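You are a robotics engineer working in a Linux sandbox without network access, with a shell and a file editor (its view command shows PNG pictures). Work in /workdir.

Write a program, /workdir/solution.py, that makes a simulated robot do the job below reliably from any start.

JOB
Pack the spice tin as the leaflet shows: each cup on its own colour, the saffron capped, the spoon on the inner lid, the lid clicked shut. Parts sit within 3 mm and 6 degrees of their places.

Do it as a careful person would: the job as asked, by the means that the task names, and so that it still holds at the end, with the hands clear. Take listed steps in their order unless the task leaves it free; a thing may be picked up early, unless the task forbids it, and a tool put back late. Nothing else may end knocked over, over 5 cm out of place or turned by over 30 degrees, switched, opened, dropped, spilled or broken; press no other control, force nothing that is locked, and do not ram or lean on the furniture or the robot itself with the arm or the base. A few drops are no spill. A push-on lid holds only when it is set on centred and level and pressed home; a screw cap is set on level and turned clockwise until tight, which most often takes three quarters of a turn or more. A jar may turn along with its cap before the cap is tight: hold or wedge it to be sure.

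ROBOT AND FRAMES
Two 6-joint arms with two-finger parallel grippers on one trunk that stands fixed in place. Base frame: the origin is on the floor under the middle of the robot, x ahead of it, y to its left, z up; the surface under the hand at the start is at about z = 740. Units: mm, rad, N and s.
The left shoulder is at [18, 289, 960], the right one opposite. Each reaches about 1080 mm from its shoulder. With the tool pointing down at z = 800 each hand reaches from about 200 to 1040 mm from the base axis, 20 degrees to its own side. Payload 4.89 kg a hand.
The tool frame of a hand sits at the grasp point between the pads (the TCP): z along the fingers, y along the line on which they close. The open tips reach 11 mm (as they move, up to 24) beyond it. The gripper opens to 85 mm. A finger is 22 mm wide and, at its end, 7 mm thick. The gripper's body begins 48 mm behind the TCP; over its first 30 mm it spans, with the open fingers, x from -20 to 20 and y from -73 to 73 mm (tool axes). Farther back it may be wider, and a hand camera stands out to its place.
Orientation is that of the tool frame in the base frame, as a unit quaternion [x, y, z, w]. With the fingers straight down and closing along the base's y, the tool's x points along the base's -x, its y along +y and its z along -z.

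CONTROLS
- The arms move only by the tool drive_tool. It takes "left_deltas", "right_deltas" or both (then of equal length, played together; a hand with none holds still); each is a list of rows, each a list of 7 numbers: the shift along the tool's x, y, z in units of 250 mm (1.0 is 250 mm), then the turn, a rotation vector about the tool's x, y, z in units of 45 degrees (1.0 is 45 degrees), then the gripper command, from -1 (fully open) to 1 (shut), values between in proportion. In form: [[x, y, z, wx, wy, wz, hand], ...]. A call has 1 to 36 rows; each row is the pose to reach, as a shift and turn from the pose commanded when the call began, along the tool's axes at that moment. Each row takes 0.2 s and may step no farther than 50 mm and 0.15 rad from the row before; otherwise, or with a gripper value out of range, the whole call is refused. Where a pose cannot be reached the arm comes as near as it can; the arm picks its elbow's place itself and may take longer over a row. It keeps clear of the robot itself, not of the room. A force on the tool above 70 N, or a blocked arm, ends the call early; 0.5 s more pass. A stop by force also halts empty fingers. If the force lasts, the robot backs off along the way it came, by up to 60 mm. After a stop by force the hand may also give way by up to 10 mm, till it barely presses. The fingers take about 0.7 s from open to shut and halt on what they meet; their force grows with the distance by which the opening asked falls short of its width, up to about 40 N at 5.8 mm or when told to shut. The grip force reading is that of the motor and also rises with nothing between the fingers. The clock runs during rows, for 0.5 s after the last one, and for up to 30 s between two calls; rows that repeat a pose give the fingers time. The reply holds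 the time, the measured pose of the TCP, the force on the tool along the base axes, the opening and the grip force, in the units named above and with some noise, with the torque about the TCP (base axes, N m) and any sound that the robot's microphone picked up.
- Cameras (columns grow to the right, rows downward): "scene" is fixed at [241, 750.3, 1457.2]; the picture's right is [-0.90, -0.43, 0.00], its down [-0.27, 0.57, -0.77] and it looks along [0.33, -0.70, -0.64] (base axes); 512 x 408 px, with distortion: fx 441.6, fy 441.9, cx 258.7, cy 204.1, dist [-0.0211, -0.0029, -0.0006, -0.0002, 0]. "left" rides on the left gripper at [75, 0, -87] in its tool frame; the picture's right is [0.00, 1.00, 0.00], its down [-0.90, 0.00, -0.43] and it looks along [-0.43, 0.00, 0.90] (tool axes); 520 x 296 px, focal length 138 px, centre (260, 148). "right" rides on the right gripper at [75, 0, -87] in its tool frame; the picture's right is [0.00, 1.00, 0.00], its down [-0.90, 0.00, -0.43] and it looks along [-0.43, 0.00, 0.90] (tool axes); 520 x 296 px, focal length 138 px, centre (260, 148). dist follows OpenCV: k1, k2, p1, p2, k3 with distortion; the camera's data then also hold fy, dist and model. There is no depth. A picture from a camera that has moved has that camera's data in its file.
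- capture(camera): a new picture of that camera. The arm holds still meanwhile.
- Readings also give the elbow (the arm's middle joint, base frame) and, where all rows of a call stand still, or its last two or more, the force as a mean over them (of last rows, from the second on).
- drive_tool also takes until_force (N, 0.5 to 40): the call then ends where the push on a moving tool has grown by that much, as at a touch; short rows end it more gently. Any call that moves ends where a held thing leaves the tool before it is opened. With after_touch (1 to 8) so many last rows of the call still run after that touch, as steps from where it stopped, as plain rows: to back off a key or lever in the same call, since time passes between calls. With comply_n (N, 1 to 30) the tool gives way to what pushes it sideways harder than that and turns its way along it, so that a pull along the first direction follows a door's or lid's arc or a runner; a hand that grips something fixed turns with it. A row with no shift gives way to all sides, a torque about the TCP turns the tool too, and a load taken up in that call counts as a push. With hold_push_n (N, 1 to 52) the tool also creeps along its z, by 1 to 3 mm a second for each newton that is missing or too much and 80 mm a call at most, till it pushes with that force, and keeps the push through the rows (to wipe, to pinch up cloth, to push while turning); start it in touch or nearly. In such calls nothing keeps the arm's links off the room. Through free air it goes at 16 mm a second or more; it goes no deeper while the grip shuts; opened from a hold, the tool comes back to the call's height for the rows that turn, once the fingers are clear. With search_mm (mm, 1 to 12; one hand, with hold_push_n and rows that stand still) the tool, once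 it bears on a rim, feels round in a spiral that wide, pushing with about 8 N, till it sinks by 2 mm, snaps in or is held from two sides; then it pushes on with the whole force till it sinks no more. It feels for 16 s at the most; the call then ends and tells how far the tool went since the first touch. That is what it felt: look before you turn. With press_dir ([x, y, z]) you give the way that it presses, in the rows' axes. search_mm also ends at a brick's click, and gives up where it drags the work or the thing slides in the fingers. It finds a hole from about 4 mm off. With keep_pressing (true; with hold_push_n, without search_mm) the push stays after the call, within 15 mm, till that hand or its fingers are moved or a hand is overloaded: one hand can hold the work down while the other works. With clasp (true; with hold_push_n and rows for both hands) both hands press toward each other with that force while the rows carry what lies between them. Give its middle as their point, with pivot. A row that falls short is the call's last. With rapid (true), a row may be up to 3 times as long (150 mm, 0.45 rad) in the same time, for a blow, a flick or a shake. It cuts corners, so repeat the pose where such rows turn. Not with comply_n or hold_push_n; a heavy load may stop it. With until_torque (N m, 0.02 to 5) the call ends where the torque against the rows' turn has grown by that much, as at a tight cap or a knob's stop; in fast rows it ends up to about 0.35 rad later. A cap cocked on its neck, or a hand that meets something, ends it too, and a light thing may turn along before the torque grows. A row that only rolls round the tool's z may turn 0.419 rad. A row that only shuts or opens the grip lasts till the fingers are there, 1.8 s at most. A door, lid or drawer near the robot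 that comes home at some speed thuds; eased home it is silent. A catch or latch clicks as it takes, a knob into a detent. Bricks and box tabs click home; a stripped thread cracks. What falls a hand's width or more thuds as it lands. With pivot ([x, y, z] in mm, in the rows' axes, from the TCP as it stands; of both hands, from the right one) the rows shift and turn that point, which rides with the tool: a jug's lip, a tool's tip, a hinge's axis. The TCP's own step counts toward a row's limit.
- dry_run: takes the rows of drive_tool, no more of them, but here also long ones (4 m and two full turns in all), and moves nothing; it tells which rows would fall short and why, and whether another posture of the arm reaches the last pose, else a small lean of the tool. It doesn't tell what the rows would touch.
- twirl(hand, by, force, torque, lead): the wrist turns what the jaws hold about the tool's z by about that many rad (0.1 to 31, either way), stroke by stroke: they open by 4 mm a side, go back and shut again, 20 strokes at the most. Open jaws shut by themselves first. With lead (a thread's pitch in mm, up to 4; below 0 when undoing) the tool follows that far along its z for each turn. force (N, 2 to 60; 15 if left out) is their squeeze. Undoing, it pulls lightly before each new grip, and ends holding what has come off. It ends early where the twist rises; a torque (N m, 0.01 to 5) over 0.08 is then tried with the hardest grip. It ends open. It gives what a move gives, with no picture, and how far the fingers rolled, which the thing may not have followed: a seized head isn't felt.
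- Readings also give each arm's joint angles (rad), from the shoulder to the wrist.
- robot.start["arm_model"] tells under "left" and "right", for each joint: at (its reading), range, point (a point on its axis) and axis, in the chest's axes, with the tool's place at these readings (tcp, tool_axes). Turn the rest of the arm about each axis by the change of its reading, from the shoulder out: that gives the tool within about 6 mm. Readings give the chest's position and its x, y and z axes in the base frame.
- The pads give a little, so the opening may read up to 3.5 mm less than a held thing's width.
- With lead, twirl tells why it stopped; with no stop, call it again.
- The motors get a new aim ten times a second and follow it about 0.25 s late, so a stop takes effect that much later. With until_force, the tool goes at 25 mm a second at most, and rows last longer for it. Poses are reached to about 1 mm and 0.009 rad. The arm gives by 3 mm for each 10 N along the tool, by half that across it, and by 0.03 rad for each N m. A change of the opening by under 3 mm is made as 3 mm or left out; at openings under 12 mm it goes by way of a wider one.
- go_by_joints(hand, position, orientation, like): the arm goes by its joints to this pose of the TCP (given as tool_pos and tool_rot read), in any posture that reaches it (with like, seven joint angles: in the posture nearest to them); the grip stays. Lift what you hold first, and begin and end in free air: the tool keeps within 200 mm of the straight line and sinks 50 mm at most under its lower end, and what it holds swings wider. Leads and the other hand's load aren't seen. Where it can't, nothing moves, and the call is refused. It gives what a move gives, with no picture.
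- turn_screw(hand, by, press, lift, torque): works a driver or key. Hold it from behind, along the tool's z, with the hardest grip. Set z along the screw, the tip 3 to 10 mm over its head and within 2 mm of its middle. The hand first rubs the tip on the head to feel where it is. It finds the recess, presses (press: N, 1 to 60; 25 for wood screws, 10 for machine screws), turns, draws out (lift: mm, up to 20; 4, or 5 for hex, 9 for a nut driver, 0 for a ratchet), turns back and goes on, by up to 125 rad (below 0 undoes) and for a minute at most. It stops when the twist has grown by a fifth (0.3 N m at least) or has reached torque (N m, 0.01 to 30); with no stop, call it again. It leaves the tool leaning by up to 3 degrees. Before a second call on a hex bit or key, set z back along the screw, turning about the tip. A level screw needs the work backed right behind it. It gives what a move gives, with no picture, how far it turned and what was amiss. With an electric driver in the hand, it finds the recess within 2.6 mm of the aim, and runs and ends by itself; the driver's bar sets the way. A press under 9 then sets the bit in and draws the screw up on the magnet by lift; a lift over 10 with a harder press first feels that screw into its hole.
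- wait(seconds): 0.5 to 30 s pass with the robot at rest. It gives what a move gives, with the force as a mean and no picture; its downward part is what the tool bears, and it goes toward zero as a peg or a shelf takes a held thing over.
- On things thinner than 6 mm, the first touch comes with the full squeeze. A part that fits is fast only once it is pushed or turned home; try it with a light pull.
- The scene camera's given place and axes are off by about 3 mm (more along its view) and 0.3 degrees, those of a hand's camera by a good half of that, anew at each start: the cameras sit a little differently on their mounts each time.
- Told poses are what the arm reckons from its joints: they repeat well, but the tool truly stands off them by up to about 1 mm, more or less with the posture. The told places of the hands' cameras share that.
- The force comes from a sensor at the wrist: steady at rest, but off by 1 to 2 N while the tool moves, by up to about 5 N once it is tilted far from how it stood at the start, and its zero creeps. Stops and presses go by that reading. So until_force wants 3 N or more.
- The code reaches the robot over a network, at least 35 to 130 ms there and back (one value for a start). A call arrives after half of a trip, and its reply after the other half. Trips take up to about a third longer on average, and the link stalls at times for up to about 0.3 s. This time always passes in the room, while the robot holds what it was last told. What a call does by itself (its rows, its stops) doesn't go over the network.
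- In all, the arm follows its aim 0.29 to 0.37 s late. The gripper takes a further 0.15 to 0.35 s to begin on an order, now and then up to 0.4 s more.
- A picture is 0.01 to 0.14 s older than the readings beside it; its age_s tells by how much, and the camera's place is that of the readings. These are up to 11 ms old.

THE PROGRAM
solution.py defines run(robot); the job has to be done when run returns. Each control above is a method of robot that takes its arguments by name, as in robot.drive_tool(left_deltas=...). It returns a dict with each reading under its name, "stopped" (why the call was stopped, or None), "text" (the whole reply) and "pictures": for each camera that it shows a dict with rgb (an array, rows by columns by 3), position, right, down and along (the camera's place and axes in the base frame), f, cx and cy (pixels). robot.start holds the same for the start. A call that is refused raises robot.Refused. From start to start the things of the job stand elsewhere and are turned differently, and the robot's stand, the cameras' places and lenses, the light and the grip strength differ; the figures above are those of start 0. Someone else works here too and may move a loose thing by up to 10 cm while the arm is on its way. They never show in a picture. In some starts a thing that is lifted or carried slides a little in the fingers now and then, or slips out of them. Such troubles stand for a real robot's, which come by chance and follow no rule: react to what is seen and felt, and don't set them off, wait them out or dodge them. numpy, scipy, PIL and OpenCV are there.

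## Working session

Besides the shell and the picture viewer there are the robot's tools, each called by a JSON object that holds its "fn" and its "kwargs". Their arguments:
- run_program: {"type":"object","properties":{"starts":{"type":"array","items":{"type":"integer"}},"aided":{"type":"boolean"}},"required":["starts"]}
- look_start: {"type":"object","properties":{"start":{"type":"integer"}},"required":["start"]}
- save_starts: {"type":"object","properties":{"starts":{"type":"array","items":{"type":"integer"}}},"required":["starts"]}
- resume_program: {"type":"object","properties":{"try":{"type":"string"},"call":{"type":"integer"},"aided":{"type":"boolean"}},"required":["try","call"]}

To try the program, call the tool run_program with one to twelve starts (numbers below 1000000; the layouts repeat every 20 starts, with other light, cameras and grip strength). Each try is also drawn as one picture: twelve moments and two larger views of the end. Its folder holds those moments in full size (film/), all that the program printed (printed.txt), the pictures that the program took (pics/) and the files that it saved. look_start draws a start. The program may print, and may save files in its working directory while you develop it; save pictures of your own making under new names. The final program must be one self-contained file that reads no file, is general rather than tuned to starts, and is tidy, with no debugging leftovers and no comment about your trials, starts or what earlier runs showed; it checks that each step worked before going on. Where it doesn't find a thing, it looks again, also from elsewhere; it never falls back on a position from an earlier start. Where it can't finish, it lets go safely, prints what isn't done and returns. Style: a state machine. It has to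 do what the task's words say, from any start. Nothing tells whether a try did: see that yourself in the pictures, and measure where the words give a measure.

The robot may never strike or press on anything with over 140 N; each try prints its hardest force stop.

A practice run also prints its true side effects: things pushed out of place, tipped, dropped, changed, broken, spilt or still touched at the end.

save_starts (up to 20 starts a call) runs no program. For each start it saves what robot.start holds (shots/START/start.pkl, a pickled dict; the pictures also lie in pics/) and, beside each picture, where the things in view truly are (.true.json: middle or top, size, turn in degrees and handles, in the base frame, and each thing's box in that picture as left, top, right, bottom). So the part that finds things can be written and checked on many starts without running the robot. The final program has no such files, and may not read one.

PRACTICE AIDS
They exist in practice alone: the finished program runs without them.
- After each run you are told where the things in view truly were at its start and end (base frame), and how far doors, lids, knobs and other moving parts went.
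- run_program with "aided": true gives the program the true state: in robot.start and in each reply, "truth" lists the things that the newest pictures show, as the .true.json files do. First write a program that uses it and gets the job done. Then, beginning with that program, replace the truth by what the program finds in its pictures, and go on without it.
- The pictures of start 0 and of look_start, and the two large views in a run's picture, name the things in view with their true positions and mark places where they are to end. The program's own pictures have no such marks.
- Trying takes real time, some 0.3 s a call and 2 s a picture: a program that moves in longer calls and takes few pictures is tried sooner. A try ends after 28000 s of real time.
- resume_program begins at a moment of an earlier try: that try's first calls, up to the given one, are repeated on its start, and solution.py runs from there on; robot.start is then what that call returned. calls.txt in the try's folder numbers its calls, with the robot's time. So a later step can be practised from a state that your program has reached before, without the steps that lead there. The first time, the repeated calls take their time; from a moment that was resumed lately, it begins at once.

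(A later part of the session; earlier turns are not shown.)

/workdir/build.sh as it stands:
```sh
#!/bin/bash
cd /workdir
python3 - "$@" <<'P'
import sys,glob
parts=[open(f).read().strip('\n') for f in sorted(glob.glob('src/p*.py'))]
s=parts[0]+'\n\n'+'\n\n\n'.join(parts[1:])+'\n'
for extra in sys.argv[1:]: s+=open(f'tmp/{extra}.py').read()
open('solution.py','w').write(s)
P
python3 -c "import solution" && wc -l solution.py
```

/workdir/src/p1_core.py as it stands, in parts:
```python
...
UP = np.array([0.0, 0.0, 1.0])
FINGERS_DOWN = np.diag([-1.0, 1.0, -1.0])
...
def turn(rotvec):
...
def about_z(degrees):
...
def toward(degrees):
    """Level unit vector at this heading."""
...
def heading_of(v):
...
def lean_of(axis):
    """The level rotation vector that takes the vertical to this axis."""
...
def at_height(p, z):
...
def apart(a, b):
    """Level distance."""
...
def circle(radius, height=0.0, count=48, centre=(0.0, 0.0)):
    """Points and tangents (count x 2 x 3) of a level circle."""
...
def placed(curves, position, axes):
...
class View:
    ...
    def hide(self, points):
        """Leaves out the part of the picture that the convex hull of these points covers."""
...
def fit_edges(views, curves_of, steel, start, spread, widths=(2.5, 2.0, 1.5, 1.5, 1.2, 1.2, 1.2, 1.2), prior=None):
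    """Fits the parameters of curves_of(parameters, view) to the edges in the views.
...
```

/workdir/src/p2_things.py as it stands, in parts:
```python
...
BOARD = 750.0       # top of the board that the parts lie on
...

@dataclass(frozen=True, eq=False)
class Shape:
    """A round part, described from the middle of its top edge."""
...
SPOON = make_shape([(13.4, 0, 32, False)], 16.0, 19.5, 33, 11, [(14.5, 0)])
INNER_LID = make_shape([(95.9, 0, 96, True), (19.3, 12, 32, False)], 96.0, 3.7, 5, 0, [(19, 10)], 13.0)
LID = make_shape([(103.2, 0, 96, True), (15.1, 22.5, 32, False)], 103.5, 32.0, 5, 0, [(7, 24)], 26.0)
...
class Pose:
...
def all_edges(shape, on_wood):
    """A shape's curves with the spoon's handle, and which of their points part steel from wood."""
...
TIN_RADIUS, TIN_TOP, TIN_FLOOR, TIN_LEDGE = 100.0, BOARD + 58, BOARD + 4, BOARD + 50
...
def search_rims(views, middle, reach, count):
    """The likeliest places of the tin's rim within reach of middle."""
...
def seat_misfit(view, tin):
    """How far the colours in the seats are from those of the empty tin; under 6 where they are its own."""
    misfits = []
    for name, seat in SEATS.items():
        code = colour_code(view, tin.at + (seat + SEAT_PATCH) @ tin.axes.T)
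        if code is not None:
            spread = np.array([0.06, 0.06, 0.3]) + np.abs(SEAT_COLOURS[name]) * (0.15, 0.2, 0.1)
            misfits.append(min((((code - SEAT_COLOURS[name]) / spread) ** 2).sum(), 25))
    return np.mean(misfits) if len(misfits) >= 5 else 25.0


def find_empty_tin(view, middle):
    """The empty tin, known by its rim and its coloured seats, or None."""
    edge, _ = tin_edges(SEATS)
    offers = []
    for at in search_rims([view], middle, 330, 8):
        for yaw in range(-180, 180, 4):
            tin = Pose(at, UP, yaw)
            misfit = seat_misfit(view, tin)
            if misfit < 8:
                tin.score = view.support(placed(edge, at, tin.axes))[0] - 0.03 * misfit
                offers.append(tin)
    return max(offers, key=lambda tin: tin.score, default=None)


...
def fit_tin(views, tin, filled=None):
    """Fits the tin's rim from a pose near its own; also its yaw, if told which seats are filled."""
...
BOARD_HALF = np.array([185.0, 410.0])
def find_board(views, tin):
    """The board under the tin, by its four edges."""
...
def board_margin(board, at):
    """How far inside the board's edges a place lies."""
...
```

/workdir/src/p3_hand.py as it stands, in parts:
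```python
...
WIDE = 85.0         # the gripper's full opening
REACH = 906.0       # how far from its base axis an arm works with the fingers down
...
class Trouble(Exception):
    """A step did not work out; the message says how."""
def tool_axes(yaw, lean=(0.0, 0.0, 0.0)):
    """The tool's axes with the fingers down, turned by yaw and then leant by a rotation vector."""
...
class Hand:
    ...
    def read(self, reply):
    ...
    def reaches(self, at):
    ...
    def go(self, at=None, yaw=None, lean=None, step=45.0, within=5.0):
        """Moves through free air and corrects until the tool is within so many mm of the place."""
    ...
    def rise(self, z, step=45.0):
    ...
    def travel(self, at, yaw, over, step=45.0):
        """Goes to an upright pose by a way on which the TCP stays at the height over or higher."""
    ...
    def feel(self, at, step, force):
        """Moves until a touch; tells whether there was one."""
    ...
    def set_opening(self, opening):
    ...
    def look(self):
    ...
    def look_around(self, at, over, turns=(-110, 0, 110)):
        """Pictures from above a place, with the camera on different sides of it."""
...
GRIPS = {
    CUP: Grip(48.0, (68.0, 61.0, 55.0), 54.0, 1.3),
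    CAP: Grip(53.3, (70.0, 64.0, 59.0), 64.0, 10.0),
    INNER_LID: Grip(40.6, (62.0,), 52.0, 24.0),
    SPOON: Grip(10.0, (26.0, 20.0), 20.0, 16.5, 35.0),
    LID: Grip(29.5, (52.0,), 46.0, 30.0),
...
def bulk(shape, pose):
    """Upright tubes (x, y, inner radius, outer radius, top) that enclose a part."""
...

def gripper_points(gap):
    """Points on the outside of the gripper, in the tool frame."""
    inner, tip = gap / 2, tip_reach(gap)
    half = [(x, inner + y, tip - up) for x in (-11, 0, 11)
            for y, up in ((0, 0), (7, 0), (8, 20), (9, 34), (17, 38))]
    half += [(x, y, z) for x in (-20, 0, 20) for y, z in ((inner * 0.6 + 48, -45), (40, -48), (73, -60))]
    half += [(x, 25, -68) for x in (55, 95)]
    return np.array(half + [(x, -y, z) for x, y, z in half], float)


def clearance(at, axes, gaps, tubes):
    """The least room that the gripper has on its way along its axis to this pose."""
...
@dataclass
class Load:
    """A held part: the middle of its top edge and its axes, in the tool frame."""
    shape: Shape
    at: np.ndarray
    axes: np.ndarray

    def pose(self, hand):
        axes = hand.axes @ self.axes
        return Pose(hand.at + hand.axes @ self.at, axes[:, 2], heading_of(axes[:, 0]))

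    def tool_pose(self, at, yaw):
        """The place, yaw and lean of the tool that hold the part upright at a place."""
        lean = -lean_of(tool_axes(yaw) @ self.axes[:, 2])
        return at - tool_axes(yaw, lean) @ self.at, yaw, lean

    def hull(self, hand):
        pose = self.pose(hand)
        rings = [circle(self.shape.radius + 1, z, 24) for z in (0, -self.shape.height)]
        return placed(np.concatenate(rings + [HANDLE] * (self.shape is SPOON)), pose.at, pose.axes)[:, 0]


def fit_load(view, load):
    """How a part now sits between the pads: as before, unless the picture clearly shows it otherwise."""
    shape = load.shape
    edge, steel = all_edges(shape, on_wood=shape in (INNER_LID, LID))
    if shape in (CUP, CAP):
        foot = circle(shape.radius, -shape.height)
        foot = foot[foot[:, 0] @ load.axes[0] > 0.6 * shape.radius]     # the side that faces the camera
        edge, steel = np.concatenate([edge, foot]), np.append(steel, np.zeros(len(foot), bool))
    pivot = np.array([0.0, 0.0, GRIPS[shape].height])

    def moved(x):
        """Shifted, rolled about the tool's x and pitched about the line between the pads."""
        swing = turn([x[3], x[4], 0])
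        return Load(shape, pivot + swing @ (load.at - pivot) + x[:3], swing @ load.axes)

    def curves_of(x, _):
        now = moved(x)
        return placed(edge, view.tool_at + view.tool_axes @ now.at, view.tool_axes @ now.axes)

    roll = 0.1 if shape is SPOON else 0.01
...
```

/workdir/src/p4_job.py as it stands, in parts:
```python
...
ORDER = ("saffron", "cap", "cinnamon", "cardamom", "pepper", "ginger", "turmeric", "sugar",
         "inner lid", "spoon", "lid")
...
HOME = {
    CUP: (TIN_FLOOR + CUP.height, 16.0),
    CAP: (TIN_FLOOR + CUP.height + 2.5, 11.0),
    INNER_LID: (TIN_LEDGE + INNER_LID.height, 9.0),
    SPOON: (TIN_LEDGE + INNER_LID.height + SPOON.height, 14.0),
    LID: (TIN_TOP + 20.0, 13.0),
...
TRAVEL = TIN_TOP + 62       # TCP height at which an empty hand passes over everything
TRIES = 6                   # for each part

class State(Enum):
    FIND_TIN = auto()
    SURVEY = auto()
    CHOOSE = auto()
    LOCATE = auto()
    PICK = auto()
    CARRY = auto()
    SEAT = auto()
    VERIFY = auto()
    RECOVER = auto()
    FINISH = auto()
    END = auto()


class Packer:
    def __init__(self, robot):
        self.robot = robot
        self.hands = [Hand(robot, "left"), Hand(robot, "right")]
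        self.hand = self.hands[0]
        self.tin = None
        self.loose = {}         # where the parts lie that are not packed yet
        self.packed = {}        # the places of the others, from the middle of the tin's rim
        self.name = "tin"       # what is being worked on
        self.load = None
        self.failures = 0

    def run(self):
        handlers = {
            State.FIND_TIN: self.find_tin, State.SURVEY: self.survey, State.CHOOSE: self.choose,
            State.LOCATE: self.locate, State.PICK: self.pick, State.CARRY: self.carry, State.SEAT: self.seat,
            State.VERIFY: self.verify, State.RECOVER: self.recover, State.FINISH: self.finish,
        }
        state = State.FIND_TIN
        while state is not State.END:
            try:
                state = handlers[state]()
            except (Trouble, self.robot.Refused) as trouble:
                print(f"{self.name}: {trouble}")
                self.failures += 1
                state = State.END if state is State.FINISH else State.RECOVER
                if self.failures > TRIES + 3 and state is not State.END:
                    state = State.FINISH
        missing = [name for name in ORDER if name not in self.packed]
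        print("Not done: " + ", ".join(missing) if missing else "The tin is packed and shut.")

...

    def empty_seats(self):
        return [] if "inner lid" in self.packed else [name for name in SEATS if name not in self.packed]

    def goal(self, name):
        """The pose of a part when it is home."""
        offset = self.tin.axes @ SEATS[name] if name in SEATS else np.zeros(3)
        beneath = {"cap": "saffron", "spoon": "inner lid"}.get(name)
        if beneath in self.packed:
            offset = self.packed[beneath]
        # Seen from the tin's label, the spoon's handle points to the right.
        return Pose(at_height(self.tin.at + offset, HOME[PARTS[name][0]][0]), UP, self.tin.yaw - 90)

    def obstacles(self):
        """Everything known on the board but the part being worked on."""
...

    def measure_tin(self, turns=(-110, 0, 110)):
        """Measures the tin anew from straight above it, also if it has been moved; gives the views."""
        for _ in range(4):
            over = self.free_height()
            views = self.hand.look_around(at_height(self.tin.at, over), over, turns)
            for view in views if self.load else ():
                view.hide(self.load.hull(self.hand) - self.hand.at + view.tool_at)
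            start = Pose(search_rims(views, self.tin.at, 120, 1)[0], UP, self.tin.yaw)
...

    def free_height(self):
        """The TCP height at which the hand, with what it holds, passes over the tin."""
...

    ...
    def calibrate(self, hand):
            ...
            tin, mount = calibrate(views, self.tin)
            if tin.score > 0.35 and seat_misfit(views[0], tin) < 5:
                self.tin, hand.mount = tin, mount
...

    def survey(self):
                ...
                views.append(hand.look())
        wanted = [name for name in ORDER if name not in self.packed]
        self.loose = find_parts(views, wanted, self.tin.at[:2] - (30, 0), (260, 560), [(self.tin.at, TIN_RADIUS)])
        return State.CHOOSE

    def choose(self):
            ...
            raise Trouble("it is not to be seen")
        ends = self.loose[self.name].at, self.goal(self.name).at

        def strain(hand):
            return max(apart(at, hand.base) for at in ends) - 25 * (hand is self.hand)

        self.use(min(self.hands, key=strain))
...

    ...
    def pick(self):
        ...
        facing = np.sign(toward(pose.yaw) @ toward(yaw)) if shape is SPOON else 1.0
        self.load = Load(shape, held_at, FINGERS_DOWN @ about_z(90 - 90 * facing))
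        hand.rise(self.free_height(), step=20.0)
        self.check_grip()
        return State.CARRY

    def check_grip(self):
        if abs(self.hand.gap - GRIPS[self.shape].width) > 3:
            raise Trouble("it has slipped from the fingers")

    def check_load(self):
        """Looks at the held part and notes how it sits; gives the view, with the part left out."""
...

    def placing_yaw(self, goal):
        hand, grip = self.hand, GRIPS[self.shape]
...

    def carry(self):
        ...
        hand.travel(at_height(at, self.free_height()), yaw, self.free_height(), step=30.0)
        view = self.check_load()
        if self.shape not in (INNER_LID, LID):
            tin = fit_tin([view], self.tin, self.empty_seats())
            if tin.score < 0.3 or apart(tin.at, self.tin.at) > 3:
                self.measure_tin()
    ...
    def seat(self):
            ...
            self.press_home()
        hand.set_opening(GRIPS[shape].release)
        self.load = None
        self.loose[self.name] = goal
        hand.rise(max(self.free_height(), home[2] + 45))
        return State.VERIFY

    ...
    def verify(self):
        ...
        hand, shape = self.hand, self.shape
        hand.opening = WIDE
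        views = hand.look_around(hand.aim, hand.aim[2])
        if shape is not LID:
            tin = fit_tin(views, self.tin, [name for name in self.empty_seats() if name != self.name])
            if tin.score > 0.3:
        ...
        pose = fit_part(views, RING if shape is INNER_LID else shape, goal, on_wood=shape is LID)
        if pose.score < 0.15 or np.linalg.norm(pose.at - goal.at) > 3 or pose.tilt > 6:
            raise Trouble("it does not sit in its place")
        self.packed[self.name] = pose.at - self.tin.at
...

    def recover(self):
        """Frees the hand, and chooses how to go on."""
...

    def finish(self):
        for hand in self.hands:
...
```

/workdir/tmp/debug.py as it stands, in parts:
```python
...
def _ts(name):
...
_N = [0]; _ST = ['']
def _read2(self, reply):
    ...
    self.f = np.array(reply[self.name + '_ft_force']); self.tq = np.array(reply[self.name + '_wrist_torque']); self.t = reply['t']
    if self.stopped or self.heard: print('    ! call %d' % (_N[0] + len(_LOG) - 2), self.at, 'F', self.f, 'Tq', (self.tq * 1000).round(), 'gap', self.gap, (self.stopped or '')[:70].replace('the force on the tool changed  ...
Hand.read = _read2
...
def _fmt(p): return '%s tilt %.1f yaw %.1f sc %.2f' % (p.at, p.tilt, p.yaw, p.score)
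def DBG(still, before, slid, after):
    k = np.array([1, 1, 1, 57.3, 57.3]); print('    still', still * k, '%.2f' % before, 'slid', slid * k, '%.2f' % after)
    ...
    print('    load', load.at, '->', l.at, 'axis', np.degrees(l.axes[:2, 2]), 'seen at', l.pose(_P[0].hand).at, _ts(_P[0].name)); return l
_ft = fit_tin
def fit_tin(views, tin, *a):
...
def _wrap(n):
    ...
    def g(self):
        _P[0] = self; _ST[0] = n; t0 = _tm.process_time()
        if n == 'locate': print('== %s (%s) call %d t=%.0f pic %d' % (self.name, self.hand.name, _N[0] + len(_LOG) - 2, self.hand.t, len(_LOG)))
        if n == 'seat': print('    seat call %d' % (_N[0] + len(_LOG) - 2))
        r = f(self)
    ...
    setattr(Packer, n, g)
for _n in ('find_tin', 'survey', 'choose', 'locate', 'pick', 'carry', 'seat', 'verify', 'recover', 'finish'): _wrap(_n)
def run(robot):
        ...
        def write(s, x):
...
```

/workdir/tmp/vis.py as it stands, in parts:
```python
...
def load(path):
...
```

```bash
cd /workdir && python3 - <<'E'
s=open('src/p2_things.py').read()
s=s.replace('if misfit < 8:','if misfit < 5:').replace("under 6 where they are its own","under 3 where they are its own")
open('src/p2_things.py','w').write(s)

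s=open('src/p3_hand.py').read()
a=s.index('@dataclass\nclass Load')
s=s[:a]+'''class Load:
    """A held part: the middle of its top edge and its axes, in the tool frame."""

    def __init__(self, shape, at, axes, view):
        """view shows the part just gripped; later pictures are compared with it."""
        self.shape, self.at, self.axes = shape, at, axes
        self.edge, self.steel = all_edges(shape, on_wood=shape in (INNER_LID, LID))
        self.first_look = self.fit(view, np.zeros(5), [2, 0.7, 2, 0.01, 0.03])[0]

    def moved(self, x):
        """Its place and axes when shifted, rolled about the tool's x and pitched between the pads."""
        pivot = np.array([0.0, 0.0, GRIPS[self.shape].height])
        swing = turn([x[3], x[4], 0])
        return pivot + swing @ (self.at - pivot) + x[:3], swing @ self.axes

    def curves(self, x, view):
        at, axes = self.moved(x)
        return placed(self.edge, view.tool_at + view.tool_axes @ at, view.tool_axes @ axes)

    def fit(self, view, start, spread):
        x = fit_edges([view], self.curves, self.steel, start, spread)
        return x, float(view.support(self.curves(x, view))[0])

    def follow(self, view):
        """Takes note if the picture shows that the part has slid in the fingers."""
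        spread = np.array([0.6, 0.3, 3, 0.005, 0.15 if self.shape is SPOON else 0.03])
        slides = np.array([(dx, 0, dz, 0, np.radians(pitch)) for dx in range(-6, 7, 2)
                           for dz in np.arange(0, 15, 1.5) for pitch in range(-24, 25, 3)])
        support = view.support(np.array([self.curves(self.first_look + x, view) for x in slides]))[0]
        start = slides[np.argmax(support - 0.02 * np.linalg.norm(slides / spread, axis=1))]
        x, support = self.fit(view, self.first_look + start, spread)
        slide = x - self.first_look
        DBG(self.first_look, start, slide, support)
        if support > 0.3 and np.linalg.norm(slide / (1.2, np.inf, 2.0, np.inf, 0.05)) > 1:
            self.at, self.axes = self.moved(slide * (1, 0, 1, 0, 1))

    def pose(self, at, axes):
        """The part's pose with the tool at this place and with these axes."""
        own = axes @ self.axes
        return Pose(at + axes @ self.at, own[:, 2], heading_of(own[:, 0]))

    def tool_pose(self, at, yaw):
        """The place, yaw and lean of the tool that hold the part upright at a place."""
        lean = -lean_of(tool_axes(yaw) @ self.axes[:, 2])
        return at - tool_axes(yaw, lean) @ self.at, yaw, lean

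    def hide_in(self, view):
        pose = self.pose(view.tool_at, view.tool_axes)
        rings = [circle(self.shape.radius + 1, z, 24) for z in (0, -self.shape.height)]
        view.hide(placed(np.concatenate(rings + [self.edge]), pose.at, pose.axes)[:, 0])
'''
s=s.replace('''def gripper_points(gap):''','''def room_between(some, others):
    """The least level distance between the outsides of two lists of tubes."""
    a, b = np.array(some, float)[:, None], np.array(others, float)
    return float((np.hypot(a[..., 0] - b[:, 0], a[..., 1] - b[:, 1]) - a[..., 3] - b[:, 3]).min())


def gripper_points(gap):''')
open('src/p3_hand.py','w').write(s)

s=open('src/p4_job.py').read()
s=s.replace("    CARRY = auto()\n","    LIFT = auto()\n    CARRY = auto()\n").replace("    RECOVER = auto()\n","    SET_DOWN = auto()\n    RECOVER = auto()\n")
s=s.replace('''            State.LOCATE: self.locate, State.PICK: self.pick, State.CARRY: self.carry, State.SEAT: self.seat,
            State.VERIFY: self.verify, State.RECOVER: self.recover, State.FINISH: self.finish,
''','''            State.LOCATE: self.locate, State.PICK: self.pick, State.LIFT: self.lift, State.CARRY: self.carry,
            State.SEAT: self.seat, State.VERIFY: self.verify, State.SET_DOWN: self.set_down,
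            State.RECOVER: self.recover, State.FINISH: self.finish,
''')
s=s.replace("        self.tin = None\n        self.loose","        self.tin = self.board = None\n        self.loose")
a=s.index('    def empty_seats'); b=s.index('    def goal')
s=s[:a]+s[b:]
a=s.index('    def measure_tin'); b=s.index('    def free_height')
s=s[:a]+'''    def measure_tin(self):
        """Measures the tin anew from straight above it, also if it has been moved; gives the views."""
        moved = False
        for _ in range(4):
            over = self.free_height()
            views = self.hand.look_around(at_height(self.tin.at, over), over)
            for view in views if self.load else ():
                self.load.hide_in(view)
            start = Pose(search_rims(views, self.tin.at, 120, 1)[0], UP, self.tin.yaw)
            moved = moved or apart(start.at, self.tin.at) > 5
            tin = fit_tin(views, start, self.packed if moved and "inner lid" not in self.packed else None)
            centred = apart(tin.at, self.tin.at) < 15
            if tin.score > 0.35:
                self.tin = tin
                if centred:
                    return
        raise Trouble("the tin is not to be seen where it was")

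'''+s[b:]
s=s.replace("also if it has been moved; gives the views.","also if it has been moved.")
s=s.replace("tin.score > 0.35 and seat_misfit(views[0], tin) < 5:","tin.score > 0.35 and min(seat_misfit(view, tin) for view in views) < 4:")
s=s.replace('''        wanted = [name for name in ORDER if name not in self.packed]
''','''        self.board = self.board or find_board(views, self.tin)
        wanted = [name for name in ORDER if name not in self.packed]
''')
s=s.replace("self.tin.at[:2] - (30, 0), (260, 560)","self.board.at[:2] - (20, 0), BOARD_HALF + (70, 130)")
s=s.replace('''        ends = self.loose[self.name].at, self.goal(self.name).at

        def strain(hand):
            return max(apart(at, hand.base) for at in ends) - 25 * (hand is self.hand)
''','''        place, goal = self.loose[self.name].at, self.goal(self.name).at

        def strain(hand):
            stretch = max(apart(place, hand.base), apart(goal, hand.base)) - 25 * (hand is self.hand)
            return not hand.reaches(place), not hand.reaches(goal), stretch
''')
a=s.index('        self.load = Load(shape'); b=s.index('    def placing_yaw')
s=s[:a]+'''        self.load = Load(shape, held_at, FINGERS_DOWN @ about_z(90 - 90 * facing), hand.look())
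        return State.LIFT

    def lift(self):
        """Levels the part just off the board and brings it in from the board's edge before raising it."""
        hand, shape, pose = self.hand, self.shape, self.loose[self.name]
        if shape not in (INNER_LID, LID) and (pose.tilt > 0 or board_margin(self.board, pose.at) < 55):
            low = at_height(pose.at - pose.axis * shape.height / 2, BOARD + shape.height + 12)
            hand.go(*self.load.tool_pose(low, hand.yaw), step=10.0)
            hand.go(hand.aim + self.way_inward(), step=20.0)
        hand.rise(self.free_height(), step=20.0)
        self.check_grip()
        return State.CARRY if hand.reaches(self.goal(self.name).at) else State.SET_DOWN

    def way_inward(self):
        """The level shift of the held part, through free room, that takes it best away from the edges."""
        hand, tubes = self.hand, self.obstacles()
        pose = self.load.pose(hand.at, hand.axes)
        options = [(min(board_margin(self.board, pose.at), 55), np.zeros(3))]
        for heading in range(0, 360, 15):
            for length in range(10, 101, 10):
                shift = length * toward(heading)
                there = Pose(pose.at + shift, pose.axis, pose.yaw)
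                room = min(room_between(bulk(self.shape, there), tubes),
                           clearance(hand.at + shift, hand.axes, (hand.gap,), tubes))
                if room < 8:
                    break
                margin = min(board_margin(self.board, there.at), 55)
                options.append((margin - 0.1 * length - 0.5 * max(20 - room, 0), shift))
        return max(options, key=lambda option: option[0])[1]

    def holding(self):
        return self.load is not None and abs(self.hand.gap - GRIPS[self.shape].width) <= 3

    def check_grip(self):
        if not self.holding():
            raise Trouble("it has slipped from the fingers")

'''+s[b:]
s=s.replace('''        view = self.check_load()
        if self.shape not in (INNER_LID, LID):
            tin = fit_tin([view], self.tin, self.empty_seats())
''','''        self.check_grip()
        view = hand.look()
        self.load.follow(view)
        if self.shape not in (INNER_LID, LID):
            self.load.hide_in(view)
            tin = fit_tin([view], self.tin)
''')
s=s.replace("tin = fit_tin(views, self.tin, [name for name in self.empty_seats() if name != self.name])","tin = fit_tin(views, self.tin)")
s=s.replace('''        if pose.score < 0.15 or np.linalg.norm(pose.at - goal.at) > 3 or pose.tilt > 6:
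''','''        sunk = abs(pose.at[2] - goal.at[2]) < HOME[shape][1] / 3
        if pose.score < 0.15 or apart(pose.at, goal.at) > 3.5 or not sunk or pose.tilt > 7:
''')
a=s.index('    def recover'); b=s.index('    def finish')
s=s[:a]+'''    def set_down(self):
        """Stands the held part on a free spot of the board, where both hands reach it if there is one."""
        hand, shape, tubes = self.hand, self.shape, self.obstacles()
        held = self.load.pose(hand.at, hand.axes)

        def merit(at):
            room = room_between(bulk(shape, Pose(at, UP, held.yaw)), tubes)
            shared = all(apart(at, other.base) < REACH - 40 for other in self.hands)
            return (hand.reaches(at), min(room, 8), min(board_margin(self.board, at), 45), shared,
                    min(room, 35) - 0.02 * apart(at, held.at))

        spot = max((self.board.at + self.board.axes @ (x, y, shape.height)
                    for x in range(-150, 121, 10) for y in range(-400, 401, 10)), key=merit)
        at, yaw, lean = self.load.tool_pose(spot, np.clip(hand.yaw, -110, 110))
        hand.travel(at_height(at, self.free_height()), yaw, self.free_height(), step=30.0)
        hand.go(lean=lean)
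        hand.feel(at - UP * 15, 3.0, 4.0)
        self.let_go(Pose(spot, UP, held.yaw))
        return State.CHOOSE

    def let_go(self, pose):
        hand = self.hand
        hand.set_opening(GRIPS[self.shape].release)
        self.load, self.loose[self.name] = None, pose
        hand.rise(max(self.free_height(), hand.aim[2] + 45))
        hand.set_opening(WIDE)

    def recover(self):
        """Frees the hand, and chooses how to go on."""
        hand = self.hand
        if self.holding():
            return State.SET_DOWN
        if self.load is not None:
            self.load, self.loose[self.name] = None, Pose(at_height(hand.at, BOARD + self.shape.height), UP)
        hand.set_opening(max(hand.opening, min(hand.gap + 8, WIDE)))
        hand.go(hand.aim - hand.axes[:, 2] * max(TRAVEL - hand.aim[2], 0) / 2)
        hand.rise(TRAVEL)
        hand.set_opening(WIDE)
        if self.failures > TRIES:
            return State.FINISH
        if self.tin is None:
            return State.FIND_TIN
        return State.CHOOSE if self.name in self.loose else State.SURVEY

'''+s[b:]
s=s.replace('''        hand.set_opening(GRIPS[shape].release)
        self.load = None
        self.loose[self.name] = goal
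        hand.rise(max(self.free_height(), home[2] + 45))
        return State.VERIFY''','''        self.let_go(goal)
        return State.VERIFY''')
s=s.replace("        hand.opening = WIDE\n        views = hand.look_around(hand.aim","        views = hand.look_around(hand.aim")
s=s.replace("        self.tin = None\n        raise Trouble(\"it is not to be seen\")","        self.tin = None\n        self.failures += TRIES // 2\n        raise Trouble(\"it is not to be seen\")")
s=s.replace("TRIES = 6 ","TRIES = 5 ")
s=s.replace("SPOON: (TIN_LEDGE + INNER_LID.height + SPOON.height, 14.0)","SPOON: (TIN_LEDGE + 3 + SPOON.height, 14.0)")
open('src/p4_job.py','w').write(s)

s=open('tmp/debug.py').read()
a=s.index('def DBG('); b=s.index('_ft = fit_tin')
s=s[:a]+'''def DBG(first, start, slide, sup):
    k = np.array([1, 1, 1, 57.3, 57.3]); p = _P[0]
    print('    slide', (slide * k)[[0, 2, 4]], 'start', (start * k)[[0, 2, 4]], 'first', (first * k)[[0, 2, 4]], '%.2f' % sup, 'expect', p.load.pose(p.hand.at, p.hand.axes).at, _ts(p.name))
def DBG2(x, s): print('    there', x, '%.2f' % s)
'''+s[b:]
s=s.replace("'pick', 'carry',","'pick', 'lift', 'set_down', 'carry',").replace("self.hand.t, len(_LOG)))","max(h.t for h in self.hands), len(_LOG)))")
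s=s.replace("        if n == 'seat':","        if n == 'lift': print('    lift call %d t=%.1f' % (_N[0] + len(_LOG) - 2, self.hand.t))\n        if n == 'seat':")
s=s.replace("'gap', self.gap, (self","'gap', self.gap, 't', self.t, (self")
open('tmp/debug.py','w').write(s)
E
./build.sh debug
```

```text
1320 solution.py
```

{"fn": "run_program", "kwargs": {"starts": [4,2,11,16,19], "aided": true}}

```text
start 4: the program ran to its end; ended at 272 s after 167 calls; force stops 0; side effects: none; picture: runs/012_start4/film.png
truly, at the start (base frame, mm): turmeric cup middle [380.0, -194.0, 770.0], turned -23.0 degrees; ginger cup middle [401.0, 463.0, 770.0], turned -142.0 degrees; pepper cup middle [354.0, 17.0, 770.0], turned -106.0 degrees; cardamom cup middle [359.0, 373.0, 770.0], turned -147.0 degrees; cinnamon cup middle [477.0, -230.0, 770.0], turned 44.0 degrees; sugar cup middle [670.0, 180.0, 770.0], turned -83.0 degrees; saffron cup middle [334.0, 95.0, 766.0], turned -33.0 degrees; flat inner lid middle [631.0, -276.0, 758.0], turned 95.0 degrees; spice spoon middle [375.0, -44.0, 760.0], turned 177.0 degrees; small cup lid middle [670.0, -60.0, 756.0], turned 90.0 degrees; spice tin lid middle [593.0, 412.0, 779.0], turned 35.0 degrees; spice tin middle [540.0, 60.0, 779.0], turned -90.0 degrees; spice board middle [535.0, 60.0, 745.0], turned -90.0 degrees; spice tin leaflet middle [863.0, 98.0, 873.0], turned -94.0 degrees
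truly, at the end (base frame, mm): turmeric cup middle [380.0, -194.0, 770.0], turned -23.0 degrees; ginger cup middle [401.0, 463.0, 770.0], turned -142.0 degrees; pepper cup middle [354.0, 17.0, 770.0], turned -106.0 degrees; cardamom cup middle [359.0, 373.0, 770.0], turned -147.0 degrees; cinnamon cup middle [477.0, -230.0, 770.0], turned 44.0 degrees; sugar cup middle [670.0, 180.0, 770.0], turned -83.0 degrees; saffron cup middle [499.0, 90.0, 788.0], turned -96.0 degrees; flat inner lid middle [631.0, -276.0, 758.0], turned 95.0 degrees; spice spoon middle [375.0, -44.0, 760.0], turned 177.0 degrees; small cup lid middle [670.0, -60.0, 756.0], turned 90.0 degrees; spice tin lid middle [593.0, 412.0, 779.0], turned 35.0 degrees; wiper cage middle [570.0, -750.0, 775.0], turned -90.0 degrees
saffron: the left hand was stopped: stopped in row 11 (left hand): the held thing left the tool; the commanded pose is now the measured one
saffron: it is not where it was seen
saffron: it is not to be seen
saffron: it is not to be seen
saffron: it is not to be seen
saffron: it is not to be seen
Not done: saffron, cap, cinnamon, cardamom, pepper, ginger, turmeric, sugar, inner lid, spoon, lid

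start 2: the program ran to its end; ended at 745 s after 456 calls; force stops 0; side effects: none; picture: runs/012_start2/film.png
truly, at the start (base frame, mm): turmeric cup middle [536.0, -174.0, 770.0], turned 104.0 degrees; ginger cup middle [530.0, 150.0, 770.0], turned -108.0 degrees; pepper cup middle [502.0, -74.0, 770.0], turned -26.0 degrees; cardamom cup middle [525.0, 410.0, 770.0], turned -171.0 degrees; cinnamon cup middle [541.0, -274.0, 770.0], turned -51.0 degrees; sugar cup middle [820.0, 180.0, 770.0], turned -83.0 degrees; saffron cup middle [526.0, 272.0, 770.0], turned -94.0 degrees; flat inner lid middle [748.0, -287.0, 758.0], turned -58.0 degrees; spice spoon middle [540.0, 10.0, 760.0], turned -171.0 degrees; small cup lid middle [820.0, -60.0, 756.0], turned 90.0 degrees; spice tin lid middle [777.0, 438.0, 779.0], turned 54.0 degrees; spice tin middle [690.0, 60.0, 779.0], turned -90.0 degrees; spice board middle [685.0, 60.0, 745.0], turned -90.0 degrees
truly, at the end (base frame, mm): spice tin lid middle [690.0, 60.0, 825.0], turned 74.0 degrees
The tin is packed and shut.

start 11: the program ran to its end; ended at 690 s after 412 calls; force stops 0; side effects: none; picture: runs/012_start11/film.png
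truly, at the start (base frame, mm): turmeric cup middle [446.0, -129.0, 770.0], turned -162.0 degrees; ginger cup middle [405.0, 327.0, 770.0], turned 172.0 degrees; pepper cup middle [405.0, -303.0, 770.0], turned -76.0 degrees; cardamom cup middle [599.0, 113.0, 770.0], turned -79.0 degrees; cinnamon cup middle [496.0, -253.0, 770.0], turned -5.0 degrees; sugar cup middle [720.0, 80.0, 770.0], turned -83.0 degrees; saffron cup middle [454.0, 193.0, 770.0], turned -129.0 degrees; flat inner lid middle [569.0, -410.0, 758.0], turned 106.0 degrees; spice spoon middle [388.0, 3.0, 750.0], turned 84.0 degrees; small cup lid middle [720.0, -160.0, 756.0], turned 90.0 degrees; spice tin lid middle [667.0, 272.0, 779.0], turned 1.0 degrees; spice tin middle [590.0, -40.0, 779.0], turned -90.0 degrees; spice board middle [585.0, -40.0, 745.0], turned -90.0 degrees
truly, at the end (base frame, mm): turmeric cup middle [526.0, -39.0, 774.0], turned -167.0 degrees; ginger cup middle [558.0, -96.0, 774.0], turned -133.0 degrees; pepper cup middle [623.0, -94.0, 774.0], turned -141.0 degrees; cardamom cup middle [653.0, -39.0, 774.0], turned -135.0 degrees; cinnamon cup middle [622.0, 15.0, 774.0], turned 55.0 degrees; sugar cup middle [558.0, 15.0, 774.0], turned -143.0 degrees; flat inner lid middle [590.0, -40.0, 808.0], turned 106.0 degrees; spice spoon middle [388.0, 4.0, 750.0], turned 82.0 degrees; small cup lid middle [590.0, -40.0, 790.0], turned 20.0 degrees; spice tin lid middle [667.0, 272.0, 779.0], turned 1.0 degrees
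spoon: the fingers have no room beside it
spoon: the fingers have no room beside it
spoon: the fingers have no room beside it
spoon: the fingers have no room beside it
spoon: the fingers have no room beside it
spoon: the fingers have no room beside it
Not done: spoon, lid

start 16: the program ran to its end; ended at 509 s after 323 calls; force stops 0; side effects: none; picture: runs/012_start16/film.png
truly, at the start (base frame, mm): turmeric cup middle [482.0, -133.0, 766.0], turned 175.0 degrees; ginger cup middle [525.0, 166.0, 770.0], turned -114.0 degrees; pepper cup middle [529.0, 63.0, 770.0], turned -73.0 degrees; cardamom cup middle [526.0, 446.0, 770.0], turned 148.0 degrees; cinnamon cup middle [548.0, -321.0, 770.0], turned 98.0 degrees; sugar cup middle [561.0, 247.0, 770.0], turned 64.0 degrees; saffron cup middle [641.0, 238.0, 770.0], turned 76.0 degrees; flat inner lid middle [704.0, -322.0, 758.0], turned -171.0 degrees; spice spoon middle [745.0, 259.0, 760.0], turned 126.0 degrees; small cup lid middle [820.0, -60.0, 756.0], turned 90.0 degrees; spice tin lid middle [754.0, 435.0, 779.0], turned -3.0 degrees; spice tin middle [690.0, 60.0, 779.0], turned -90.0 degrees; spice board middle [685.0, 60.0, 745.0], turned -90.0 degrees
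truly, at the end (base frame, mm): turmeric cup middle [482.0, -133.0, 766.0], turned 175.0 degrees; ginger cup middle [627.0, 60.0, 774.0], turned -63.0 degrees; pepper cup middle [721.0, 3.0, 774.0], turned -138.0 degrees; cardamom cup middle [753.0, 60.0, 774.0], turned 143.0 degrees; cinnamon cup middle [721.0, 116.0, 774.0], turned 158.0 degrees; sugar cup middle [561.0, 247.0, 770.0], turned 64.0 degrees; saffron cup middle [690.0, 60.0, 774.0], turned 76.0 degrees; flat inner lid middle [704.0, -322.0, 758.0], turned -171.0 degrees; spice spoon middle [745.0, 259.0, 760.0], turned 126.0 degrees; small cup lid middle [690.0, 60.0, 790.0], turned 95.0 degrees; spice tin lid middle [754.0, 435.0, 779.0], turned -3.0 degrees; spice tin leaflet middle [1027.0, 48.0, 873.0], turned -98.0 degrees; spice tin middle [690.0, 60.0, 779.0], turned -90.0 degrees; spice board middle [685.0, 60.0, 745.0], turned -90.0 degrees
ginger: the left hand was stopped: stopped in row 8 (left hand): the held thing left the tool; the commanded pose is now the measured one
ginger: it is not where it was seen
ginger: the left hand does not reach its aim
ginger: the left hand does not reach its aim
ginger: the left hand does not reach its aim
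ginger: the left hand does not reach its aim
ginger: the left hand does not reach its aim
Not done: ginger, turmeric, sugar, inner lid, spoon, lid

start 19: the program ran to its end; ended at 717 s after 436 calls; force stops 0; side effects: none; picture: runs/012_start19/film.png
truly, at the start (base frame, mm): turmeric cup middle [390.0, -125.0, 770.0], turned 129.0 degrees; ginger cup middle [479.0, 181.0, 770.0], turned 51.0 degrees; pepper cup middle [354.0, 115.0, 770.0], turned -141.0 degrees; cardamom cup middle [353.0, 362.0, 770.0], turned -136.0 degrees; cinnamon cup middle [332.0, -208.0, 766.0], turned 125.0 degrees; sugar cup middle [670.0, 146.0, 770.0], turned 15.0 degrees; saffron cup middle [460.0, 300.0, 770.0], turned -2.0 degrees; flat inner lid middle [595.0, -315.0, 758.0], turned -90.0 degrees; spice spoon middle [381.0, 30.0, 760.0], turned 4.0 degrees; small cup lid middle [497.0, -456.0, 755.0], turned 78.0 degrees; spice tin lid middle [614.0, 337.0, 779.0], turned -88.0 degrees; spice tin middle [540.0, -40.0, 779.0], turned -90.0 degrees; spice board middle [535.0, -40.0, 745.0], turned -90.0 degrees; spice tin leaflet middle [849.0, -41.0, 873.0], turned -91.0 degrees
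truly, at the end (base frame, mm): turmeric cup middle [475.0, -40.0, 774.0], turned 124.0 degrees; ginger cup middle [508.0, -95.0, 774.0], turned 106.0 degrees; pepper cup middle [572.0, -95.0, 774.0], turned 154.0 degrees; cardamom cup middle [604.0, -41.0, 774.0], turned -141.0 degrees; cinnamon cup middle [571.0, 16.0, 774.0], turned -93.0 degrees; sugar cup middle [508.0, 14.0, 774.0], turned -46.0 degrees; saffron cup middle [541.0, -40.0, 774.0], turned -2.0 degrees; flat inner lid middle [595.0, -315.0, 758.0], turned -90.0 degrees; spice spoon middle [381.0, 30.0, 760.0], turned 4.0 degrees; small cup lid middle [541.0, -40.0, 790.0], turned -30.0 degrees; spice tin lid middle [614.0, 337.0, 779.0], turned -88.0 degrees
sugar: it does not sit in its place
sugar: it is not where it was seen
sugar: it is not to be seen
sugar: the left hand does not reach its aim
sugar: the left hand does not reach its aim
sugar: the left hand does not reach its aim
Not done: sugar, inner lid, spoon, lid
```

```bash
cd /workdir && ls && cat build.sh && wc -l src/* && cat src/p0_head.py src/p1_core.py
```

```text
build.sh
dbg.sh
pics
runs
shots
solution.py
src
start0
tmp
#!/bin/bash
cd /workdir
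python3 - "$@" <<'P'
import sys,glob
parts=[open(f).read().strip('\n') for f in sorted(glob.glob('src/p*.py'))]
s=parts[0]+'\n\n'+'\n\n\n'.join(parts[1:])+'\n'
for extra in sys.argv[1:]: s+=open(f'tmp/{extra}.py').read()
open('solution.py','w').write(s)
P
python3 -c "import solution" && wc -l solution.py
   11 src/p0_head.py
  202 src/p1_core.py
  351 src/p2_things.py
  271 src/p3_hand.py
  399 src/p4_job.py
 1234 total
"""Packs the spice tin as its leaflet shows, by sight (the hand cameras) and touch."""

from dataclasses import dataclass
from enum import Enum, auto

import cv2
import numpy as np
from scipy.ndimage import maximum_filter
from scipy.optimize import linear_sum_assignment
from scipy.spatial.transform import Rotation

# ------------------------------------------------------------------ geometry helpers

UP = np.array([0.0, 0.0, 1.0])
FINGERS_DOWN = np.diag([-1.0, 1.0, -1.0])
# The hand camera's place and its right, down and along axes (as columns) in the tool frame.
CAMERA_AT = np.array([75.0, 0.0, -87.0])
CAMERA_AXES = np.array([[0.0, -0.903, -0.43], [1.0, 0.0, 0.0], [0.0, -0.43, 0.903]])


def turn(rotvec):
    return Rotation.from_rotvec(np.asarray(rotvec, float)).as_matrix()


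def about_z(degrees):
    return turn(UP * np.radians(degrees))


def toward(degrees):
    """Level unit vector at this heading."""
    a = np.radians(degrees)
    return np.array([np.cos(a), np.sin(a), 0.0])


def heading_of(v):
    return np.degrees(np.arctan2(v[1], v[0]))


def wrap(degrees, period=360.0):
    return (degrees + period / 2) % period - period / 2


def lean_of(axis):
    """The level rotation vector that takes the vertical to this axis."""
    side = np.cross(UP, axis)
    size = np.linalg.norm(side)
    return side / size * np.arctan2(size, axis[2]) if size > 1e-9 else np.zeros(3)


def at_height(p, z):
    return np.array([p[0], p[1], z], float)


def apart(a, b):
    """Level distance."""
    return np.hypot(a[0] - b[0], a[1] - b[1])


def tip_reach(gap):
    """How far the fingertips stand out beyond the TCP at this opening."""
    return float(np.interp(gap, [0, 20, 30, 40, 48, 54, 60, 70, 85],
                           [24.0, 24.2, 23.8, 22.5, 21.3, 20.2, 18.7, 16.3, 11.0]))


def circle(radius, height=0.0, count=48, centre=(0.0, 0.0)):
    """Points and tangents (count x 2 x 3) of a level circle."""
    a = (np.arange(count) + 0.5) * 2 * np.pi / count
    c, s = np.cos(a), np.sin(a)
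    points = np.stack([centre[0] + radius * c, centre[1] + radius * s, height + 0 * a], 1)
    return np.stack([points, np.stack([-s, c, 0 * a], 1)], 1)


def line(a, b, count):
    """Points and tangents of a straight edge."""
    a, b = np.asarray(a, float), np.asarray(b, float)
    points = a + np.linspace(0, 1, count)[:, None] * (b - a)
    return np.stack([points, np.broadcast_to((b - a) / np.linalg.norm(b - a), points.shape)], 1)


def placed(curves, position, axes):
    out = curves @ axes.T
    out[:, 0] += position
    return out


# ------------------------------------------------------------------ pictures

YELLOW = np.array([0.3, 0.7, -1.0], np.float32)


class View:
    """One picture of a hand camera, ready for edge and colour measurements."""

    def __init__(self, picture, gap, mount=None):
        self.f = float(picture["f"])
        self.middle = np.array([picture["cx"], picture["cy"]], float) - 0.5
        self.told_at = np.array(picture["position"], float)
        self.told_axes = Rotation.from_matrix(
            np.array([picture["right"], picture["down"], picture["along"]], float).T).as_matrix()
        self.tool_axes = self.told_axes @ Rotation.from_matrix(CAMERA_AXES).as_matrix().T
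        self.tool_at = self.told_at - self.tool_axes @ CAMERA_AT
        self.remount(np.zeros(6) if mount is None else mount)
        self.rgb = np.asarray(picture["rgb"], np.float32)
        self.clear = self._clear_of_gripper(gap)
        self.frame = np.ones_like(self.clear)
        self.brightness = float(np.log(np.median(self.rgb[self.clear > 0], 0) + 8).mean())
        self.smooth = cv2.GaussianBlur(self.rgb, (0, 0), 0.6)
        soft = cv2.GaussianBlur(self.rgb, (0, 0), 0.8)
        gx = cv2.Scharr(soft, cv2.CV_32F, 1, 0) / 32
        gy = cv2.Scharr(soft, cv2.CV_32F, 0, 1) / 32
        power = (gx * gx + gy * gy).sum(2)
        self.faint = 3.0 * float(np.sqrt(np.median(power[self.clear > 0]))) + 1.0
        # Edge directions as doubled angles, so that dark-to-light and light-to-dark count alike.
        flow = np.dstack([(gx * gx - gy * gy).sum(2), (2 * gx * gy).sum(2)])
        flow = cv2.GaussianBlur(flow, (0, 0), 0.9)
        flow /= (cv2.GaussianBlur(power, (0, 0), 0.9) + self.faint ** 2)[..., None]
        self.flow = np.dstack([flow * self.clear[..., None], self.clear])

    def remount(self, mount):
        """Corrects the told camera place by a shift and a turn in the camera's own axes."""
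        self.at = self.told_at + self.told_axes @ mount[:3]
        self.axes = self.told_axes @ turn(mount[3:])

    def _clear_of_gripper(self, gap):
        inner, tip = gap / 2, tip_reach(gap)
        pad = [(11.5, y, z) for y in (inner - 0.5, inner + 8.5) for z in (tip + 0.5, tip - 40)]
        knuckle = [(15, y, z) for y in (inner, inner + 17) for z in (tip - 36, tip - 50)]
        links = knuckle + [(20, inner * 0.8 + 2, tip - 47), (20, 1, -72), (20, 70, -80),
                           (15, inner * 0.6 + 48, -45)]
        body = [(30, y, z) for y in (-45, 45) for z in (-51, -90)]
        clear = np.ones(self.rgb.shape[:2], np.uint8)
        for solid in (pad, links, body):
            corners = np.array(solid + [(-x, y, z) for x, y, z in solid], float)
            for side in (1, -1):
                uv = self.pixels(self.tool_at + (corners * [1, side, 1]) @ self.tool_axes.T)
                cv2.fillConvexPoly(clear, cv2.convexHull(np.round(uv).astype(np.int32)), 0)
        return cv2.erode(clear, np.ones((5, 5), np.uint8), borderValue=0).astype(np.float32)

    def hide(self, points):
        """Leaves out the part of the picture that the convex hull of these points covers."""
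        cover = np.zeros(self.clear.shape, np.uint8)
        cv2.fillConvexPoly(cover, cv2.convexHull(np.round(self.pixels(points)).astype(np.int32)), 1)
        free = 1 - cv2.dilate(cover, np.ones((5, 5), np.uint8))
        self.clear = self.clear * free
        self.flow = self.flow * free[..., None]

    def pixels(self, points):
        q = (points - self.at) @ self.axes
        return self.middle + self.f * q[..., :2] / np.maximum(q[..., 2:], 1.0)

    def outline(self, curves):
        """Pixels and unit normals, in the picture, of points with tangents."""
        uv = self.pixels(curves[..., 0, :])
        t = self.pixels(curves[..., 0, :] + 0.5 * curves[..., 1, :]) - uv
        t /= np.linalg.norm(t, axis=-1, keepdims=True) + 1e-9
        return uv, np.stack([-t[..., 1], t[..., 0]], -1)

    @staticmethod
    def sample(image, uv, how=cv2.INTER_LINEAR):
        grid = np.ascontiguousarray(uv, np.float32).reshape(-1, uv.shape[-2], 2)
        parts = [cv2.remap(image, grid[i:i + 30000], None, how) for i in range(0, len(grid), 30000)]
        return np.concatenate(parts).reshape(uv.shape[:-1] + image.shape[2:])

    def support(self, curves):
        """How well picture edges run along these curves (up to 1), and the share of them in view."""
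        uv, n = self.outline(curves)
        s = self.sample(self.flow, uv)
        along = s[..., 0] * (n[..., 0] ** 2 - n[..., 1] ** 2) + s[..., 1] * 2 * n[..., 0] * n[..., 1]
        seen = s[..., 2].mean(-1)
        return along.mean(-1) / np.maximum(seen, 0.4), seen

    def colours(self, points):
        """The colours at those of the points that are in view."""
        uv = self.pixels(points)
        return self.sample(self.smooth, uv)[self.sample(self.clear, uv) > 0.99]

    def edge_offsets(self, uv, normal, width, steel):
        """For each outline point, the way along its normal to the nearby edge, and a weight.

        Where steel is set, only a change from grey (inside) to wood (outside) is an edge."""
        t = np.linspace(-2.5, 2.5, 21) * width
        grid = uv[:, None] + normal[:, None] * t[:, None]
        slope = (self.sample(self.smooth, grid + 0.5 * normal[:, None], cv2.INTER_CUBIC)
                 - self.sample(self.smooth, grid - 0.5 * normal[:, None], cv2.INTER_CUBIC))
        power = np.where(steel[:, None], 9 * np.maximum(slope @ YELLOW, 0) ** 2, (slope ** 2).sum(-1))
        power = power * np.exp(-0.5 * (t / width) ** 2)
        total = power.sum(1) + 1e-6
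        weight = total / (total + 10 * self.faint ** 2)
        clear = self.sample(self.clear, uv[:, None])[:, 0] > 0.99
        return (power @ t) / total, weight * clear


def fit_edges(views, curves_of, steel, start, spread, widths=(2.5, 2.0, 1.5, 1.5, 1.2, 1.2, 1.2, 1.2), prior=None):
    """Fits the parameters of curves_of(parameters, view) to the edges in the views.

    spread says how far each parameter may be expected to lie from prior (or from start)."""
    x = np.array(start, float)
    prior = x.copy() if prior is None else np.asarray(prior, float)
    spread = np.asarray(spread, float)
    for width in widths:
        normal_matrix = np.eye(len(x))
        pull = (prior - x) / spread
        for view in views:
            uv, normal = view.outline(curves_of(x, view))
            offset, weight = view.edge_offsets(uv, normal, width, steel)
            weight = 2.0 * weight / (1 + (offset / width) ** 2)
            slopes = np.stack([
                ((view.pixels(curves_of(x + 0.01 * step, view)[:, 0]) - uv) * normal).sum(1) / 0.01
                for step in np.diag(spread)], 1)
            normal_matrix += slopes.T @ (slopes * weight[:, None])
            pull += slopes.T @ (weight * offset * 1.4)
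        x += np.linalg.solve(normal_matrix, pull) * spread
    return x
```

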